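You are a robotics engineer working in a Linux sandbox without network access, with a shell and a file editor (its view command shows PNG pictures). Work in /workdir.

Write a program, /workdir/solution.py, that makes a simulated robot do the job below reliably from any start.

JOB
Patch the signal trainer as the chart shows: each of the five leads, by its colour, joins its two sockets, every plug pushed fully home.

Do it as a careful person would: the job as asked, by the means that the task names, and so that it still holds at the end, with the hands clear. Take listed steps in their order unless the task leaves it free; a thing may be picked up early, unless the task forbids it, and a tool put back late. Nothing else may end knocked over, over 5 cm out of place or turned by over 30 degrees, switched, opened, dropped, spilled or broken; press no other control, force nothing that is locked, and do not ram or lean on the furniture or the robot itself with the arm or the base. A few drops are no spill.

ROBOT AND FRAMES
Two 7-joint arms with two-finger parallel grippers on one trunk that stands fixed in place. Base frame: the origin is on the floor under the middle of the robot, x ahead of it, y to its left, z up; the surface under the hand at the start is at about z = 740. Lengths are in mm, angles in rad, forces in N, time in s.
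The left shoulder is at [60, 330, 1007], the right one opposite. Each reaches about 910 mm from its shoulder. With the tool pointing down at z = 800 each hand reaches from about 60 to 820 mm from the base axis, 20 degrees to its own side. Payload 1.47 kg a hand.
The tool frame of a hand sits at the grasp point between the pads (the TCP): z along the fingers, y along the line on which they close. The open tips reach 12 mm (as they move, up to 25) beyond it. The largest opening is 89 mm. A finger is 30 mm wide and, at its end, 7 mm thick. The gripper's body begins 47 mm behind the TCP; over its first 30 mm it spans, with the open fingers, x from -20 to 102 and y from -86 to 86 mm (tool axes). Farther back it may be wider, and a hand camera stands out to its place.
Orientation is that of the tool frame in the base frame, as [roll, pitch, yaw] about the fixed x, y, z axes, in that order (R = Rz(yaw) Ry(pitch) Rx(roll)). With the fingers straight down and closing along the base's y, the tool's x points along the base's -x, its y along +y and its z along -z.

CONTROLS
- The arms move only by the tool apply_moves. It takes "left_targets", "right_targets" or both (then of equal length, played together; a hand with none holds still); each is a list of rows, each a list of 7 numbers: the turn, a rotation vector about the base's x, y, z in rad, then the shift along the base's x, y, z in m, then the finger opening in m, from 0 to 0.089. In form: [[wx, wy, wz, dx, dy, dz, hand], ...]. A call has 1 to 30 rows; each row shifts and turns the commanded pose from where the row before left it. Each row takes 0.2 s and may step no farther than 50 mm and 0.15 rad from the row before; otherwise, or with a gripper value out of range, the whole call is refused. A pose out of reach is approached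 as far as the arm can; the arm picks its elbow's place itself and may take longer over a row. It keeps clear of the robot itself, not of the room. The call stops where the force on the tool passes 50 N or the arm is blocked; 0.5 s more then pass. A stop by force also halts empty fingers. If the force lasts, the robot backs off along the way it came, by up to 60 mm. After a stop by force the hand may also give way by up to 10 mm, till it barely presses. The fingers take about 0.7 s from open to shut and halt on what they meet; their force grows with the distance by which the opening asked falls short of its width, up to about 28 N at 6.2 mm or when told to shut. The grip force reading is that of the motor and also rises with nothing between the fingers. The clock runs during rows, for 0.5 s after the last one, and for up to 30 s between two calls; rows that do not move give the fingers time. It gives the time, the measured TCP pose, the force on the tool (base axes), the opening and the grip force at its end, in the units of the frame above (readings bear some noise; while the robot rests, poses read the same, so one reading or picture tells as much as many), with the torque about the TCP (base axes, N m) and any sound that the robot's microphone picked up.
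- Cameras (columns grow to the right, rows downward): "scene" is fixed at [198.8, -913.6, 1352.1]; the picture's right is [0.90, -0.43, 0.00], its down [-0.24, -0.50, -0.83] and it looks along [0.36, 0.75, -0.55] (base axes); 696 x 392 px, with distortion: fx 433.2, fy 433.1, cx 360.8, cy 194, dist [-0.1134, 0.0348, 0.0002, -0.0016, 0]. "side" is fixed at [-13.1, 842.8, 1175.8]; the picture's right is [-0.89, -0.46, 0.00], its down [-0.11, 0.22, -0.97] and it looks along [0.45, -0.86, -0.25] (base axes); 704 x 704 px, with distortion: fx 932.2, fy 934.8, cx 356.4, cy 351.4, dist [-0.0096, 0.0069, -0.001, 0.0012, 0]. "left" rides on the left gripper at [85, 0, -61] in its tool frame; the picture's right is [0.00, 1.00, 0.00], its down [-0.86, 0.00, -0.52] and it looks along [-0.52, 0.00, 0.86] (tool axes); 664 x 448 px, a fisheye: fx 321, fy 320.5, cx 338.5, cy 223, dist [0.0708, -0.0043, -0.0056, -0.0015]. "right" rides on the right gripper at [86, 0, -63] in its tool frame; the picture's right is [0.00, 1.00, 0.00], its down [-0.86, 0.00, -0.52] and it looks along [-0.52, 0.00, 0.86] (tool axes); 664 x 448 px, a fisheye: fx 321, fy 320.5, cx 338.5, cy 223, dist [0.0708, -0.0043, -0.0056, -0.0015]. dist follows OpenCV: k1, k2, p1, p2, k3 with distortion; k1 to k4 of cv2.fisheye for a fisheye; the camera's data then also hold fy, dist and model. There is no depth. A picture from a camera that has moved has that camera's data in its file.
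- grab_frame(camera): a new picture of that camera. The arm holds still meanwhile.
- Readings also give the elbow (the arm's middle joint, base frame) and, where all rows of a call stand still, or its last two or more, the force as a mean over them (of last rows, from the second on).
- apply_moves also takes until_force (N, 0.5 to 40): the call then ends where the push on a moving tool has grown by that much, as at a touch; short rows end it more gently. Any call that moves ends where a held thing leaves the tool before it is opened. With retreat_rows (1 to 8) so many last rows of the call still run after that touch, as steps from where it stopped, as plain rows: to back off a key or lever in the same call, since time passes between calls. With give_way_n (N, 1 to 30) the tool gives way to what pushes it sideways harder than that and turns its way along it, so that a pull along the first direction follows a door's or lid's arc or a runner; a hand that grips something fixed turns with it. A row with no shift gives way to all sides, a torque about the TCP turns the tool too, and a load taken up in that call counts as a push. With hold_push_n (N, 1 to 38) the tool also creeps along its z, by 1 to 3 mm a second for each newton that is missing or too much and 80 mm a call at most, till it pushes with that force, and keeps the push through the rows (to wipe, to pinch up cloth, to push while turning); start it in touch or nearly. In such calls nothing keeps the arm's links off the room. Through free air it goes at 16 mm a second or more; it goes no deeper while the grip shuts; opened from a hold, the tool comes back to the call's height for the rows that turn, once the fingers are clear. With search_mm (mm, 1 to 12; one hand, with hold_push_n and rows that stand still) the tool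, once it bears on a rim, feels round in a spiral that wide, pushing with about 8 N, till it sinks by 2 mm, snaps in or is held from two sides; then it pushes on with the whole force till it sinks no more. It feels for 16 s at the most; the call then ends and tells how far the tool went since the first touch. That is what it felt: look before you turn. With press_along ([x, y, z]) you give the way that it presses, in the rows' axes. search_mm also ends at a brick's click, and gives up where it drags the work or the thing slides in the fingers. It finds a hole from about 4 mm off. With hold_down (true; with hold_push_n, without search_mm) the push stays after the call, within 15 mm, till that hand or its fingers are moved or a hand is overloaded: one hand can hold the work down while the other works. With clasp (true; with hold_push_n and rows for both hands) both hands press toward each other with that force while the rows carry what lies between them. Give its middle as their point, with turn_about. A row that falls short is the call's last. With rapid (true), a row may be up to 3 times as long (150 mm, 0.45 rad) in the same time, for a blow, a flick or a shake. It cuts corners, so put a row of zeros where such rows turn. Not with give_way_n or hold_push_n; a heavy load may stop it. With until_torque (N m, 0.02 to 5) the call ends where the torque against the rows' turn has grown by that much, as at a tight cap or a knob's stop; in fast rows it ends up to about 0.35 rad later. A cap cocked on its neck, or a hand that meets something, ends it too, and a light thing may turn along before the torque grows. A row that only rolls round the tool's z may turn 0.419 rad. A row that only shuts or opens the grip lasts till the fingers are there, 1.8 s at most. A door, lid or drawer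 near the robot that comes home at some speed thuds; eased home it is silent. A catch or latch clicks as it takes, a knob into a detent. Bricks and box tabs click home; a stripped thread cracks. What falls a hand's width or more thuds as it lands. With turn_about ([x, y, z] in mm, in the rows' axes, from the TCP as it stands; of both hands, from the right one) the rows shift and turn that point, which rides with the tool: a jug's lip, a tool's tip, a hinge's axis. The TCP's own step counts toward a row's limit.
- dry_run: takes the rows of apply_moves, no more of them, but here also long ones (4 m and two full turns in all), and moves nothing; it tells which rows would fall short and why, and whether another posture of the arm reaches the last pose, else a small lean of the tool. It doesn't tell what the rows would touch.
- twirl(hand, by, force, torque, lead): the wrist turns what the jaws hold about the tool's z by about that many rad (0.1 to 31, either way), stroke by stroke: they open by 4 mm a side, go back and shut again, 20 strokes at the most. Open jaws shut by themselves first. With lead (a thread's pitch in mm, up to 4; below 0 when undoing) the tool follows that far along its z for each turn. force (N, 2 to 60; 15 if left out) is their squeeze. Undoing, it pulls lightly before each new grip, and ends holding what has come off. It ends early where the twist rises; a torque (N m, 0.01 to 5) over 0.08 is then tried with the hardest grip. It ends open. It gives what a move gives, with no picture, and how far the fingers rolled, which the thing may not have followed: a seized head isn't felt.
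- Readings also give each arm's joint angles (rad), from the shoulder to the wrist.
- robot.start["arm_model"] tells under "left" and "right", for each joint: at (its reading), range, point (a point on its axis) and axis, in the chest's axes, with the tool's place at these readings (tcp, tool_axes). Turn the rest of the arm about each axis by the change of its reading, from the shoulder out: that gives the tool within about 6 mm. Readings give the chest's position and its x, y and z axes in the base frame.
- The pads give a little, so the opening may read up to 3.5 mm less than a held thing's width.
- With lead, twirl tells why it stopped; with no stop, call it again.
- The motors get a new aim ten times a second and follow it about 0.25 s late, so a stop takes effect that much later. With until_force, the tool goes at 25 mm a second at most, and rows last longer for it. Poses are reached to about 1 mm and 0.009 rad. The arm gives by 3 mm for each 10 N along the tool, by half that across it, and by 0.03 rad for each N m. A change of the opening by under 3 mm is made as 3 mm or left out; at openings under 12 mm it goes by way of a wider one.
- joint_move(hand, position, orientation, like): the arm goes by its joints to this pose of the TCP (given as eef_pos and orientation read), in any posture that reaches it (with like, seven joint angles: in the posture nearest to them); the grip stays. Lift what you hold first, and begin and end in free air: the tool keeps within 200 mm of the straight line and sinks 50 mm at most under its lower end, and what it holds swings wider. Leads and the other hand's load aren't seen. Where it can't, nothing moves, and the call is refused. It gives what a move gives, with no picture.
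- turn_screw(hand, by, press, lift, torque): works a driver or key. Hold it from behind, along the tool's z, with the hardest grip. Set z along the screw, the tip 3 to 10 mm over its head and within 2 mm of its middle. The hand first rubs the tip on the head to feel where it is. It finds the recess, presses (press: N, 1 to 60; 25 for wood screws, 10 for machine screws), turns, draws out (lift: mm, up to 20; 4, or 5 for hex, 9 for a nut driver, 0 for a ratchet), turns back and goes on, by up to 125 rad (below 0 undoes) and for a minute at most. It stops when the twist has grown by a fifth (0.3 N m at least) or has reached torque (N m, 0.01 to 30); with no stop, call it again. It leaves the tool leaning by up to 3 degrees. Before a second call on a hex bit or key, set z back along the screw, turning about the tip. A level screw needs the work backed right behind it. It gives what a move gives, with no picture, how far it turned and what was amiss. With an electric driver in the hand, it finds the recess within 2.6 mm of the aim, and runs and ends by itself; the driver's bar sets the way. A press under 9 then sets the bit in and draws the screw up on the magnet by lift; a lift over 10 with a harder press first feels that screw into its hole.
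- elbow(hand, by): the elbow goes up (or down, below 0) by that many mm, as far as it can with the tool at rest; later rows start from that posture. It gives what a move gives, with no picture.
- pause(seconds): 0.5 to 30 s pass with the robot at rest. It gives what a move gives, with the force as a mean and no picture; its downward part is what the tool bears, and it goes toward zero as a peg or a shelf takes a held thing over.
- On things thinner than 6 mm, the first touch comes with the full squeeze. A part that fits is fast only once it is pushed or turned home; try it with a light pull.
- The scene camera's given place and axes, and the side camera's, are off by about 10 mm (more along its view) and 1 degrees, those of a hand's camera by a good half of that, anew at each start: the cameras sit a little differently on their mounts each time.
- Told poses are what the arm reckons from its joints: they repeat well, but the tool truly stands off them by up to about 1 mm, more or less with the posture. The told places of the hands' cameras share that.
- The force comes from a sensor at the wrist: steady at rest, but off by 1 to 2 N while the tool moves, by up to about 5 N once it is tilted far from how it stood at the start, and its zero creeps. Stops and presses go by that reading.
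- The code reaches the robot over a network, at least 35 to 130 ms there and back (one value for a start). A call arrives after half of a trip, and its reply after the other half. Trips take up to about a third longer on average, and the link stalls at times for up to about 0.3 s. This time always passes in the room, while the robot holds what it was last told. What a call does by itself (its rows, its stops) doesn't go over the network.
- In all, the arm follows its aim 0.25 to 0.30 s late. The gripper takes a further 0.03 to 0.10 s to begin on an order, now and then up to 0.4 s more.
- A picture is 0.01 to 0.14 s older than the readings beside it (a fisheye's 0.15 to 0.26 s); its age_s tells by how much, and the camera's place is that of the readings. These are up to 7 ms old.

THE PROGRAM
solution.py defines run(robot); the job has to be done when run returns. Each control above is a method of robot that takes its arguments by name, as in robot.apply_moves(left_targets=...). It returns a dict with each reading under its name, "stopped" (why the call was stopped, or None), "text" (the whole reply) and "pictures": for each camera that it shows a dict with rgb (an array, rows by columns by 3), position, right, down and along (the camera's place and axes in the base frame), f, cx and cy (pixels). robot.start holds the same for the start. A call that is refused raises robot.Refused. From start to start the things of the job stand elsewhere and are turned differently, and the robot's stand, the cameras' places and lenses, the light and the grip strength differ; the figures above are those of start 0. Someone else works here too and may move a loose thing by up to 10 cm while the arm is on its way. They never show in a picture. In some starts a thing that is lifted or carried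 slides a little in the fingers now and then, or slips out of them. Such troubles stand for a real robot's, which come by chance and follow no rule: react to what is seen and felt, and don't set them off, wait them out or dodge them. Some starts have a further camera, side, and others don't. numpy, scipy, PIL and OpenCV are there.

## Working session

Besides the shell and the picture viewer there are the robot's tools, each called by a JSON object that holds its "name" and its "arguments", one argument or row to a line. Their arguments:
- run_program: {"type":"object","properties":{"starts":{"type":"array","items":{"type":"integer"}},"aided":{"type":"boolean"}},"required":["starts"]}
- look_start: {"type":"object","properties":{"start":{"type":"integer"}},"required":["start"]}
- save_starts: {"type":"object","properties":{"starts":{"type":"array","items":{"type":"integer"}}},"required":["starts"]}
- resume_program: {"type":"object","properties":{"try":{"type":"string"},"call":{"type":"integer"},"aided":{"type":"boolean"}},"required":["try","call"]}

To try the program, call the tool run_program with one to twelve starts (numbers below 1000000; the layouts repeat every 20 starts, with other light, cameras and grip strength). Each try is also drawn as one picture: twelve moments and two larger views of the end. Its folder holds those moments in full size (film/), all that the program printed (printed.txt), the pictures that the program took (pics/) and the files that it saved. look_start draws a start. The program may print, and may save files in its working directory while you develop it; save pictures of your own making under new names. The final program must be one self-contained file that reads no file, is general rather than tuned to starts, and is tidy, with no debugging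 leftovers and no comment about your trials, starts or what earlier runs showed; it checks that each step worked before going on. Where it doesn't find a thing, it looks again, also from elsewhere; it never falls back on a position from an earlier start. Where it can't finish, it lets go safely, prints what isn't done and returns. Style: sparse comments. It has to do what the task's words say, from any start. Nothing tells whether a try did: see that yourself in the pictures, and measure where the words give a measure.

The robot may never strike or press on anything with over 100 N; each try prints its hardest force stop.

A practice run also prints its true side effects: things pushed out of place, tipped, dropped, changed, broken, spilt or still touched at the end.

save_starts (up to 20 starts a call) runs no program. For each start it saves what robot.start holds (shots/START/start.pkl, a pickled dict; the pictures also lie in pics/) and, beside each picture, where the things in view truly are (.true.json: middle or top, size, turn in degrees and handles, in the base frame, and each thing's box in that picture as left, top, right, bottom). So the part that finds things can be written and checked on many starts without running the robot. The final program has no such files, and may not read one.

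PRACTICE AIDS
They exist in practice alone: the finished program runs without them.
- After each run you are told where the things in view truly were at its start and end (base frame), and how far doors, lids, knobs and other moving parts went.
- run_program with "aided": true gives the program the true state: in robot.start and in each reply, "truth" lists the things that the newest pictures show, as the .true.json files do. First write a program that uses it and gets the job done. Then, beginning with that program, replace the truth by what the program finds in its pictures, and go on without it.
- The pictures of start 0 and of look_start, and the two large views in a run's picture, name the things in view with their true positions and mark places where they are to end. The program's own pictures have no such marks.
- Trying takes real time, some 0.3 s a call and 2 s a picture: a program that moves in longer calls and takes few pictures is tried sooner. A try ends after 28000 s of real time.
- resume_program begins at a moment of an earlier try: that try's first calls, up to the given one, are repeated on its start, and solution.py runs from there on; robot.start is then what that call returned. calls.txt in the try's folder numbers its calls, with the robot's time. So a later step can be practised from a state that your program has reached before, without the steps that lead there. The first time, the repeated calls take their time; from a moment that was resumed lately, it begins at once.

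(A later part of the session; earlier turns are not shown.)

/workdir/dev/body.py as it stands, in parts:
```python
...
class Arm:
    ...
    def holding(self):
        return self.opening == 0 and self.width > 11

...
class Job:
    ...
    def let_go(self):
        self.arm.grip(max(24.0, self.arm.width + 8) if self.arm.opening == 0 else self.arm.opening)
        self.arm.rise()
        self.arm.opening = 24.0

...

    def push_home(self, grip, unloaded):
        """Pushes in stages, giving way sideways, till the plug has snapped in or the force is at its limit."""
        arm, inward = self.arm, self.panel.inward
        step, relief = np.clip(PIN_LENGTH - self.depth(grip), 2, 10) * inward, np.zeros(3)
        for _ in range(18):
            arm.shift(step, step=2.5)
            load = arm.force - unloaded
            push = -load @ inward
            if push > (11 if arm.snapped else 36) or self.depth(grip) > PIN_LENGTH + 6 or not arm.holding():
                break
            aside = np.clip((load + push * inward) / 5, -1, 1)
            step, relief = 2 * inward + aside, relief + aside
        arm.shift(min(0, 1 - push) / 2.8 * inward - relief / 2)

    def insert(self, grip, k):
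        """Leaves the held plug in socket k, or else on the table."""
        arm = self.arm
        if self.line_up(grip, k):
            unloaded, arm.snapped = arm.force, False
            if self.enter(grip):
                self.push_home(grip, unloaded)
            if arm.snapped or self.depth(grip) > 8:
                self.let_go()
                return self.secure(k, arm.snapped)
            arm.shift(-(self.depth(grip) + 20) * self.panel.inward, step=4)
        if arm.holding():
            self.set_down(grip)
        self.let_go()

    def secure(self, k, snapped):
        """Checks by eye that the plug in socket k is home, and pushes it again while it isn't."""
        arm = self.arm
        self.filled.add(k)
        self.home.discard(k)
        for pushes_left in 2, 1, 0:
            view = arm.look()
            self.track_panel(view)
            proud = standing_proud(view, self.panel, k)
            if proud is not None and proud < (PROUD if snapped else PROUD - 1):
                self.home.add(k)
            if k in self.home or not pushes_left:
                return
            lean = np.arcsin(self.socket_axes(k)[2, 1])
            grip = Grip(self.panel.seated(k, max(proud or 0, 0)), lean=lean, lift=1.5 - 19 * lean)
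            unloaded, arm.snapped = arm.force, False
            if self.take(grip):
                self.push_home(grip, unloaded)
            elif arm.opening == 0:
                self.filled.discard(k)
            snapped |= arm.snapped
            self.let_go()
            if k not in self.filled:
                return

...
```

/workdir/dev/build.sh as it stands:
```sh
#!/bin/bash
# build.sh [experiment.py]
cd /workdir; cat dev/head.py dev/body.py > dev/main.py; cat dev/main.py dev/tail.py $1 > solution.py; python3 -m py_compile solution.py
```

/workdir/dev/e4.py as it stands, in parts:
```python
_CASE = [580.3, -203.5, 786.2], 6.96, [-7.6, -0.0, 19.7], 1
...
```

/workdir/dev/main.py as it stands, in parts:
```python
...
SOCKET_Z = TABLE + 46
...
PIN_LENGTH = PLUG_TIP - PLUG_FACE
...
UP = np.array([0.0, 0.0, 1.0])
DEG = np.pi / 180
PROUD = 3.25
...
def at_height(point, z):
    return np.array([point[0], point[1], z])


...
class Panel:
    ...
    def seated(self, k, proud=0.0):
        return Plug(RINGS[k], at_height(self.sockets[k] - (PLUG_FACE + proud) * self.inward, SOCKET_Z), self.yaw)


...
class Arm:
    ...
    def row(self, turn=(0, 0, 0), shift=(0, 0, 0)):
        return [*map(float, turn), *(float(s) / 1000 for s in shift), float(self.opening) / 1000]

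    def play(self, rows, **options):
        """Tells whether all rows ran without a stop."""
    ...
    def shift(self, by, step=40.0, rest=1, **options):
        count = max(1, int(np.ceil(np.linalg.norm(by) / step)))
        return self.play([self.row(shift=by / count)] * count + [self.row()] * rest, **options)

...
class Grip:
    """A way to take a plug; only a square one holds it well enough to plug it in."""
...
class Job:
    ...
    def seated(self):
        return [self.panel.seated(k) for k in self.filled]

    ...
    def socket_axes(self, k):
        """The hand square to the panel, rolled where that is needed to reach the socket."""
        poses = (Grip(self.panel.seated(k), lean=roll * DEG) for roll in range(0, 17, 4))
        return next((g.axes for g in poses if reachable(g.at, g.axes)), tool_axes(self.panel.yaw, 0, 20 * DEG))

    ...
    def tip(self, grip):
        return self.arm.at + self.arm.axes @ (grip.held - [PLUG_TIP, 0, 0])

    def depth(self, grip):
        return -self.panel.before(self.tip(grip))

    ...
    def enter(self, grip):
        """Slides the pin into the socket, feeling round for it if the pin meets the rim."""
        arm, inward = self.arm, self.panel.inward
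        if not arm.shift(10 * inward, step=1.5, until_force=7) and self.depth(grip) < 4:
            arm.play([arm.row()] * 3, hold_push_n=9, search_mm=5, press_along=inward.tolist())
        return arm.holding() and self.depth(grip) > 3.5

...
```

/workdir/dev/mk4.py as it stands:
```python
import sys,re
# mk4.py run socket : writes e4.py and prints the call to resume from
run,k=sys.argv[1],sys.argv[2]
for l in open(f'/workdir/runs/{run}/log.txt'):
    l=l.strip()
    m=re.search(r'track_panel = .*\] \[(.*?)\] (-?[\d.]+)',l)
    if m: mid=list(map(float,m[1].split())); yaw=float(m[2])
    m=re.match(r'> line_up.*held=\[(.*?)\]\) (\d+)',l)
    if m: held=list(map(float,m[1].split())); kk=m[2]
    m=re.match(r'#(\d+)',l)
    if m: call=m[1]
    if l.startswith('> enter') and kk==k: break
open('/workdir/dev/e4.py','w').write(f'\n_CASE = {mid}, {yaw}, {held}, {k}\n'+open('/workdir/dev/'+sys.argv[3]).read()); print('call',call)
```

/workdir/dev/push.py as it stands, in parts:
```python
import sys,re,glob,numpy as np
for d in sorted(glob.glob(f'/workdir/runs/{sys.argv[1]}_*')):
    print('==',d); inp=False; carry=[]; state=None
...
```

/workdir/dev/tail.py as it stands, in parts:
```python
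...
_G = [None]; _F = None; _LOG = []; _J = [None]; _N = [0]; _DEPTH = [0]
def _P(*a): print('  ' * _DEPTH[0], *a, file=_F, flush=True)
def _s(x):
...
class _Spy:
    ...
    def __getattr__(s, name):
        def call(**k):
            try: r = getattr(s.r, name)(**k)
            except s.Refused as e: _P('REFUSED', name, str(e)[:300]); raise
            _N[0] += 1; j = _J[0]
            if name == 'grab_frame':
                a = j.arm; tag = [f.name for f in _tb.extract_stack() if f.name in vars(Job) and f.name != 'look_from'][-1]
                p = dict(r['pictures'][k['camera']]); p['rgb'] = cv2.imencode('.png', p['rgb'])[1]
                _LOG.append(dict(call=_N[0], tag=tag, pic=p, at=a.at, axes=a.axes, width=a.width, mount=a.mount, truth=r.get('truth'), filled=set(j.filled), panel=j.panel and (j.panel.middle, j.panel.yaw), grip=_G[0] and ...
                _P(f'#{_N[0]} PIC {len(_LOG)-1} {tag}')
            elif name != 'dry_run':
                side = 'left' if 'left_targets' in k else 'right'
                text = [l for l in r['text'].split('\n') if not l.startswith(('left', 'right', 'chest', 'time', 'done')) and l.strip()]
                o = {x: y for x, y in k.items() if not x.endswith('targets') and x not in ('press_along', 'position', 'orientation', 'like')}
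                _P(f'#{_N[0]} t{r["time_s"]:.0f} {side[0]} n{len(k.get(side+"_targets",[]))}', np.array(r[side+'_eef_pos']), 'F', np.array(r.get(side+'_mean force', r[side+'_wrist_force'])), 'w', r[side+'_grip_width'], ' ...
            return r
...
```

{"name": "resume_program", "arguments": {
  "try": "015_start219",
  "call": 79
}}

```text
start 219: the program ran to its end; ended at 412 s after 222 calls; force stops 0; side effects: red patch a is still touched; picture: runs/019_start219/film.png
truly, at the start (base frame, mm): red patch lead middle [511.0, -122.0, 743.0]; red patch plug middle [516.0, 66.0, 747.0], turned -5.0 degrees; red patch plug middle [505.0, -310.0, 747.0], turned 178.0 degrees; blue patch lead middle [520.0, -265.0, 743.0]; blue patch plug middle [525.0, -77.0, 747.0], turned -173.0 degrees; blue patch plug middle [516.0, -453.0, 747.0], turned -10.0 degrees; yellow patch lead middle [373.0, -230.0, 743.0]; yellow patch plug middle [373.0, -42.0, 747.0], turned -19.0 degrees; yellow patch plug middle [373.0, -418.0, 747.0], turned -165.0 degrees; green patch lead middle [428.0, -221.0, 743.0]; green patch plug middle [430.0, -33.0, 747.0], turned 179.0 degrees; green patch plug middle [427.0, -409.0, 747.0], turned 5.0 degrees; white patch lead middle [320.0, -213.0, 743.0]; white patch plug middle [306.0, -26.0, 747.0], turned 9.0 degrees; white patch plug middle [334.0, -401.0, 747.0], turned 178.0 degrees; iron yoke middle [459.0, 100.0, 753.0], turned -90.0 degrees
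truly, at the end (base frame, mm): red patch lead middle [463.0, -237.0, 763.0]; red patch plug middle [548.0, -187.0, 784.0], turned -164.0 degrees; red patch plug middle [576.0, -256.0, 786.0], turned 124.0 degrees; blue patch lead middle [520.0, -265.0, 743.0]; blue patch plug middle [525.0, -77.0, 747.0], turned 168.0 degrees; blue patch plug middle [516.0, -453.0, 747.0], turned -9.0 degrees; yellow patch lead middle [373.0, -230.0, 743.0]; yellow patch plug middle [373.0, -42.0, 747.0], turned -19.0 degrees; yellow patch plug middle [373.0, -418.0, 747.0], turned -165.0 degrees; green patch lead middle [428.0, -221.0, 743.0]; green patch plug middle [430.0, -33.0, 747.0], turned 162.0 degrees; green patch plug middle [427.0, -409.0, 747.0], turned 22.0 degrees; white patch lead middle [320.0, -213.0, 743.0]; white patch plug middle [306.0, -26.0, 747.0], turned 9.0 degrees; white patch plug middle [334.0, -401.0, 747.0], turned 178.0 degrees; signal trainer middle [634.0, -196.0, 795.0], turned -83.0 degrees
1 9:3 9:7 9:9 9:10 9:12 9:13 9:15 9:17 10:18 10:20 11:22 13:19 13:20* | 14:15 14:10 14:7 14:3 14:-3 14:-5 14:-8 14:-15 14:-18 6:-15 5:-7 -5:-0
2 9:3 9:8 10:9 10:11 10:13 10:14 10:18 10:19 11:21 11:22 15:19* | 15:12 15:7 15:3 15:-1 15:-6 15:-9 14:-13 14:-18 12:-17 6:-7 0:-2 -6:0
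3 9:3 9:7 9:9 9:11 10:12 10:14 10:16 11:17 11:19 11:21 14:19* | 14:9 14:6 14:3 14:-3 14:-7 14:-12 14:-16 14:-18 6:-12 2:-3 -4:0
4 9:3 9:4 10:9 9:11 10:12 11:15 11:17 11:17 11:20 12:20 14:18* | 15:9 15:6 15:2 15:-5 15:-7 15:-12 14:-17 13:-17 6:-13 2:-2 -3:-0
1 no entry
0 9:5 9:6 9:9 9:10 9:12 9:14 10:16 10:18 10:19 11:20 11:22 14:18* | 14:12 14:7 14:4 14:0 14:-5 14:-8 14:-11 14:-16 13:-17 5:-12 1:-2 -5:0
5 10:3 10:8 10:9 10:11 10:12 11:14 11:16 11:18 12:21 12:23 15:18* | 15:10 15:7 15:2 15:-3 15:-6 15:-12 15:-15 15:-19 7:-10 3:-3 -3:-0
0 [0, 0, 0, 0, 0]
```

```bash
cd /workdir/dev && cat > x6.py <<'E'
def _experiment(j):
    arm = j.arm; arm.opening = 0
    j.panel = Panel(_CASE[0], _CASE[1] * DEG)
    grip = Grip(j.panel.seated(_CASE[3])); grip.held = np.array(_CASE[2]); _G[0] = grip
    inward = j.panel.inward; A = np.stack([inward, j.panel.left, UP], 1)
    note = arm.note
    def note2(r): note(r); arm.torque = np.array(r['right_ft_torque'])
    arm.note = note2
    def sense():
        about = arm.axes @ grip.held + 22 * inward
        f = arm.force - F0; m = (arm.torque - T0) * 1000 - np.cross(about, f)
        return about, f @ A, m @ A
    def drive(s, twist=0):
        about, f, m = sense()
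        turn = A @ np.clip(m * [0, 1 / 100, 1 / 200], -1, 1) * DEG
        step = A @ (np.clip(f * [0, .3, .3], -1.5, 1.5) + [s, 0, 0])
        w = [arm.row(inward * twist * DEG * s) for s in (1, -1, -1, 1)] if twist else []
        arm.play([arm.row(turn, step), *w, arm.row(), arm.row()], turn_about=about.tolist())
        return sense()[1]
    for k, twist in ((3, 4), (4, 8), (5, 0)):
        axes = j.socket_axes(k)
        for _ in range(3):
            arm.play([arm.row(Rotation.from_matrix(axes @ arm.axes.T).as_rotvec())]) 
            arm.shift(at_height(j.panel.sockets[k] - 6 * inward, SOCKET_Z) - j.tip(grip), rest=2)
        T = []
        for _ in range(3):
            arm.play([arm.row()] * 2); T.append(arm.torque)
        T0, F0 = np.mean(T, 0), arm.force; arm.snapped = False
        arm.shift(3 * inward)
        if not j.enter(grip): print(k, 'no entry'); arm.shift(-12 * inward); continue
        out = []
        for _ in range(24):
            f = drive(1.3, twist); out.append(f'{j.depth(grip):.1f}:{-f[0]:.0f}' + '*' * arm.snapped)
            if arm.snapped or -f[0] > 32: break
        out.append('|')
        for _ in range(30):
            f = drive(-2.5); out.append(f'{j.depth(grip):.0f}:{-f[0]:.0f}')
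            if j.depth(grip) < -3: break
        print(k, twist, *out)
E
python3 mk4.py 015_start219 1 x6.py; ./build.sh dev/e4.py
```

```text
call 79
```

{"name": "resume_program", "arguments": {
  "try": "015_start219",
  "call": 79
}}

```text
start 219: the program ran to its end; ended at 278 s after 104 calls; force stops 0; side effects: red patch a is still touched; picture: runs/020_start219/film.png
truly, at the start (base frame, mm): red patch lead middle [511.0, -122.0, 743.0]; red patch plug middle [516.0, 66.0, 747.0], turned -5.0 degrees; red patch plug middle [505.0, -310.0, 747.0], turned 178.0 degrees; blue patch lead middle [520.0, -265.0, 743.0]; blue patch plug middle [525.0, -77.0, 747.0], turned -173.0 degrees; blue patch plug middle [516.0, -453.0, 747.0], turned -10.0 degrees; yellow patch lead middle [373.0, -230.0, 743.0]; yellow patch plug middle [373.0, -42.0, 747.0], turned -19.0 degrees; yellow patch plug middle [373.0, -418.0, 747.0], turned -165.0 degrees; green patch lead middle [428.0, -221.0, 743.0]; green patch plug middle [430.0, -33.0, 747.0], turned 179.0 degrees; green patch plug middle [427.0, -409.0, 747.0], turned 5.0 degrees; white patch lead middle [320.0, -213.0, 743.0]; white patch plug middle [306.0, -26.0, 747.0], turned 9.0 degrees; white patch plug middle [334.0, -401.0, 747.0], turned 178.0 degrees; iron yoke middle [459.0, 100.0, 753.0], turned -90.0 degrees
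truly, at the end (base frame, mm): red patch lead middle [463.0, -239.0, 763.0]; red patch plug middle [547.0, -188.0, 784.0], turned -14.0 degrees; red patch plug middle [576.0, -256.0, 786.0], turned 116.0 degrees; blue patch lead middle [520.0, -265.0, 743.0]; blue patch plug middle [525.0, -77.0, 747.0], turned 168.0 degrees; blue patch plug middle [516.0, -453.0, 747.0], turned -9.0 degrees; yellow patch lead middle [373.0, -230.0, 743.0]; yellow patch plug middle [373.0, -42.0, 747.0], turned -19.0 degrees; yellow patch plug middle [373.0, -418.0, 747.0], turned -165.0 degrees; green patch lead middle [428.0, -221.0, 743.0]; green patch plug middle [430.0, -33.0, 747.0], turned 172.0 degrees; green patch plug middle [427.0, -409.0, 747.0], turned 11.0 degrees; white patch lead middle [320.0, -213.0, 743.0]; white patch plug middle [306.0, -26.0, 747.0], turned 9.0 degrees; white patch plug middle [334.0, -401.0, 747.0], turned 178.0 degrees; signal trainer middle [634.0, -196.0, 795.0], turned -83.0 degrees
3 4 9.3:4 9.5:6 9.8:8 10.1:9 10.4:10 10.8:12 11.2:14 11.5:16 12.1:17 13.0:17 14.7:17* | 15:10 15:6 15:1 15:-2 15:-6 15:-11 15:-15 14:-17 7:-15 5:-7 -3:-0
4 8 4.0:3 5.3:3 7.0:3 8.7:3 9.4:4 9.9:7 10.1:7 10.6:10 11.1:12 11.5:12 12.0:13 13.2:13 14.5:13* | 15:6 15:1 14:-2 15:-8 14:-11 14:-14 13:-18 6:-9 3:-6 -4:-0
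5 0 9.6:3 9.6:7 9.6:9 10.2:10 10.3:12 10.7:14 10.7:16 11.0:17 11.2:19 11.3:21 11.9:23 15.0:18* | 16:11 16:5 15:2 16:-2 15:-6 15:-11 15:-14 14:-17 12:-17 5:-7 1:-1 -4:0
0 [0, 0, 0, 0, 0]
```

```bash
cd /workdir/dev && python3 - <<'E'
b=open('body.py').read()
def rep(s,a,c):
    assert s.count(a)==1,(s.count(a),a); return s.replace(a,c)
b=rep(b,b[b.index('    def push_home'):b.index('    def insert')],'''    def push_home(self, grip, unloaded):
        """Pushes in stages, giving way sideways, till two stages after the plug has snapped in."""
        arm, inward = self.arm, self.panel.inward
        # Twisted to and fro, a tight plug goes in at a force that doesn't shift the trainer.
        twist = [arm.row(turn=sign * 8 * DEG * inward) for sign in (1, -1, -1, 1)]
        arm.shift(np.clip(PIN_LENGTH - 2 - self.depth(grip), 1, 10) * inward, step=2.5)
        stages, relief = 16, np.zeros(3)
        while True:
            load = arm.force - unloaded
            push = -load @ inward
            stages = min(stages, 2) if arm.snapped else stages
            if not stages or push > (16 if arm.snapped else 26) or self.depth(grip) > PIN_LENGTH + 6 or not arm.holding():
                break
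            aside = np.clip((load + push * inward) / 4, -1.2, 1.2)
            rows = [arm.row(shift=1.7 * inward + aside), *(twist if push > 8 else []), arm.row(), arm.row()]
            arm.play(rows, turn_about=(arm.axes @ grip.held).tolist())
            stages, relief = stages - 1, relief + aside
        arm.shift(min(0, 1 - push) / 2.5 * inward - 0.7 * relief)

''')
b=rep(b,"if proud is not None and proud < (PROUD if snapped else PROUD - 1):","if (snapped or not pushes_left) and proud is not None and proud < PROUD:")
b=rep(b,'"""Checks by eye that the plug in socket k is home, and pushes it again while it isn\'t."""','"""Pushes the plug in socket k again unless it was heard to snap in and is seen to be home."""')
open('body.py','w').write(b)
E
cat > x7.py <<'E'
def _experiment(j):
    arm = j.arm; arm.opening = 0
    j.panel = Panel(_CASE[0], _CASE[1] * DEG)
    grip = Grip(j.panel.seated(_CASE[3])); grip.held = np.array(_CASE[2]); _G[0] = grip
    _P('track_panel = [] [' + ' '.join(map(str, _CASE[0])) + ']', _CASE[1]); _P('> insert', _s(grip), _CASE[3])
    arm.play([arm.row()] * 2)
    unloaded = arm.force
    if j.enter(grip): j.push_home(grip, unloaded)
    j.let_go()
E
python3 mk4.py 013_start107 9 x7.py; ./build.sh dev/e4.py
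```

```text
call 198
```

{"name": "resume_program", "arguments": {
  "try": "013_start107",
  "call": 198
}}

```text
start 107: the program ran to its end; ended at 374 s after 13 calls; force stops 0; side effects: none; picture: runs/021_start107/film.png
truly, at the start (base frame, mm): red patch lead middle [501.0, -308.0, 743.0]; red patch plug middle [481.0, -121.0, 747.0], turned 3.0 degrees; red patch plug middle [520.0, -495.0, 747.0], turned -175.0 degrees; blue patch lead middle [449.0, -279.0, 743.0]; blue patch plug middle [446.0, -91.0, 747.0], turned -170.0 degrees; blue patch plug middle [452.0, -467.0, 747.0], turned -7.0 degrees; yellow patch lead middle [373.0, -330.0, 743.0]; yellow patch plug middle [373.0, -142.0, 747.0], turned -19.0 degrees; yellow patch plug middle [373.0, -518.0, 747.0], turned -165.0 degrees; green patch lead middle [407.0, -328.0, 743.0]; green patch plug middle [405.0, -140.0, 747.0], turned 180.0 degrees; green patch plug middle [409.0, -516.0, 747.0], turned 6.0 degrees; white patch lead middle [311.0, -268.0, 743.0]; white patch plug middle [310.0, -80.0, 747.0], turned 5.0 degrees; white patch plug middle [310.0, -456.0, 747.0], turned 174.0 degrees; brass thumb nut middle [369.0, -32.0, 747.0], turned -90.0 degrees
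truly, at the end (base frame, mm): red patch lead middle [495.0, -300.0, 759.0]; red patch plug middle [544.0, -188.0, 786.0], turned -82.0 degrees; red patch plug middle [564.0, -397.0, 786.0], turned 93.0 degrees; blue patch lead middle [506.0, -346.0, 763.0]; blue patch plug middle [547.0, -223.0, 786.0], turned 83.0 degrees; blue patch plug middle [567.0, -432.0, 786.0], turned -94.0 degrees; yellow patch lead middle [371.0, -330.0, 743.0]; yellow patch plug middle [371.0, -142.0, 747.0], turned 79.0 degrees; yellow patch plug middle [373.0, -518.0, 747.0], turned 135.0 degrees; green patch lead middle [488.0, -454.0, 765.0]; green patch plug middle [561.0, -363.0, 786.0], turned 71.0 degrees; green patch plug middle [571.0, -467.0, 786.0], turned 15.0 degrees; white patch lead middle [311.0, -268.0, 743.0]; white patch plug middle [310.0, -80.0, 747.0], turned 5.0 degrees; white patch plug middle [310.0, -456.0, 747.0], turned 174.0 degrees; signal trainer middle [624.0, -339.0, 795.0], turned -85.0 degrees
0 [0, 0, 0, 0, 0]
```

```bash
cd /workdir/dev && python3 push.py 021; tail -12 ../runs/021_start107/log.txt | cut -c1-220
```

```text
== /workdir/runs/021_start107
9 J  0.7 -1.1  2.2 10.4(9,2,4) 11.7(10,3,3) 12.5(12,2,3) 13.0(13,2,1) 13.8(13,1,1) 15.2(15,1,2)* 16.4(14,-0,0) 17.0(17,1,2) 16.8(5,0,1)
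carry []
   #4 t358 r n7 [ 555.4 -469.   805.8] F [-10.5   1.8   3.1] w 14.4 J [ 0.7 -1.1  2.2] {'turn_about': [7.266389641414356, 0.9507711488825449, -19.565163321618314]} 
   #5 t360 r n7 [ 556.1 -468.7  806.3] F [-11.8   0.9   2.6] w 14.4 J [ 0.7 -1.1  2.2] {'turn_about': [7.266389641414356, 0.9507711488825449, -19.565163321618314]} 
   #6 t362 r n7 [ 556.6 -468.8  806.2] F [-12.6   0.4   1.2] w 14.4 J [ 0.7 -1.1  2.2] {'turn_about': [7.140785891958037, 0.8313558638343689, -19.61677915135105]} 
   #7 t364 r n7 [ 557.4 -468.5  806.2] F [-12.6  -0.3   1.2] w 14.4 J [ 0.7 -1.1  2.2] {'turn_about': [7.151316885650708, 0.9302470779001107, -19.608500890559316]} 
   #8 t366 r n7 [ 558.8 -468.6  806.3] F [-14.6  -0.1   2.3] w 14.4 J [ 0.7 -1.1  2.2] {'turn_about': [7.142434321010208, 0.8170726388603237, -19.61677915135105]} heard: snap
   #9 t368 r n7 [ 560.  -468.2  806.1] F [-14.   -1.4   0.1] w 14.4 J [ 0.7 -1.1  2.2] {'turn_about': [7.112253549699035, 0.9266197277959841, -19.62287505247009]} 
   #10 t370 r n7 [ 560.6 -468.3  806.1] F [-17.4  -0.5   1.5] w 14.4 J [ 0.7 -1.1  2.2] {'turn_about': [7.104960195052492, 0.7993136160448354, -19.631114037922682]} 
   #11 t371 r n2 [ 560.4 -468.4  805.8] F [-5.5 -0.1  0.6] w 14.4 J [ 0.7 -1.1  2.2]  
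 < push_home = None True 
 #12 t373 r n3 [ 560.4 -468.4  805.8] F [0.  0.  0.1] w 24.6 J [ 0.7 -1.1  2.2]  
 #13 t374 r n2 [ 564.3 -467.8  886.3] F [0.5 0.6 0. ] w 24.6 J [ 0.8 -1.2  2.3]  
 END set() {'red': 0, 'blue': 0, 'yellow': 0, 'green': 0, 'white': 0}
```

```bash
cd /workdir/dev && sed -i 's/push > (16 if arm.snapped else 26)/push > (19 if arm.snapped else 26)/' body.py && sed -i "s/x not in ('press_along', /x not in ('turn_about', 'press_along', /" tail.py && ./build.sh && ls ../runs/015_start219 && cat > chk.py <<'E'
from lg import *
import glob,os
# straightness of the row of plugs, from the truth beside the last pictures of aided runs
for d in sorted(glob.glob(f'/workdir/runs/{sys.argv[1]}_*')):
    L=load(os.path.basename(d)); P={}
    for e in L[-5:]:
        for t in e['truth'] or []:
            if 'plug' in t['name']: P[t['name'][0],round(t['centre'][1]/12)]=t['centre']
    p=np.array(sorted(P.values(),key=lambda c:-c[1])); p=p[np.r_[True,np.abs(np.diff(p[:,1]))>8]]
    a=np.polyfit(p[:,1],p[:,0],1); t0=[t for e in L for t in (e['truth'] or []) if t['name']=='signal trainer']
    print(os.path.basename(d),len(p),'z',set(p[:,2]),'resid',(p[:,0]-np.polyval(a,p[:,1])).round(1),'trainer moved',np.subtract(t0[-1]['centre'],t0[0]['centre'])[:2],t0[-1]['yaw']-t0[0]['yaw'])
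E
python3 chk.py 015
```

```text
calls.txt
film
film.png
log.pkl
log.txt
pics
printed.txt
solution.py
015_start200 10 z {786.0} resid [-0.2  0.6 -0.9 -0.1  0.7  0.4 -0.8  0.   0.8 -0.5] trainer moved [0. 0.] 0.0
015_start203 10 z {786.0} resid [-0.1 -0.1 -0.  -0.1 -0.1  0.9 -0.1 -0.1 -0.1 -0.2] trainer moved [0. 0.] 0.0
015_start207 10 z {786.0} resid [ 0.6 -0.8  0.6 -0.8 -0.2  0.4  0.1  0.7 -0.6 -0. ] trainer moved [0. 0.] 0.0
015_start213 10 z {786.0} resid [ 0.   0.4  0.  -0.6 -0.3  0.   0.4 -0.3  1.  -0.6] trainer moved [1. 0.] 0.0
015_start216 10 z {786.0} resid [-0.4  0.4  0.2  0.1  0.  -0.1 -0.2 -0.3 -0.4  0.5] trainer moved [0. 0.] 0.0
015_start219 10 z {786.0} resid [-2.6  1.8  0.6  1.   0.5 -0.1 -0.7 -0.3  0.2 -0.4] trainer moved [-16.  22.] -6.0
```

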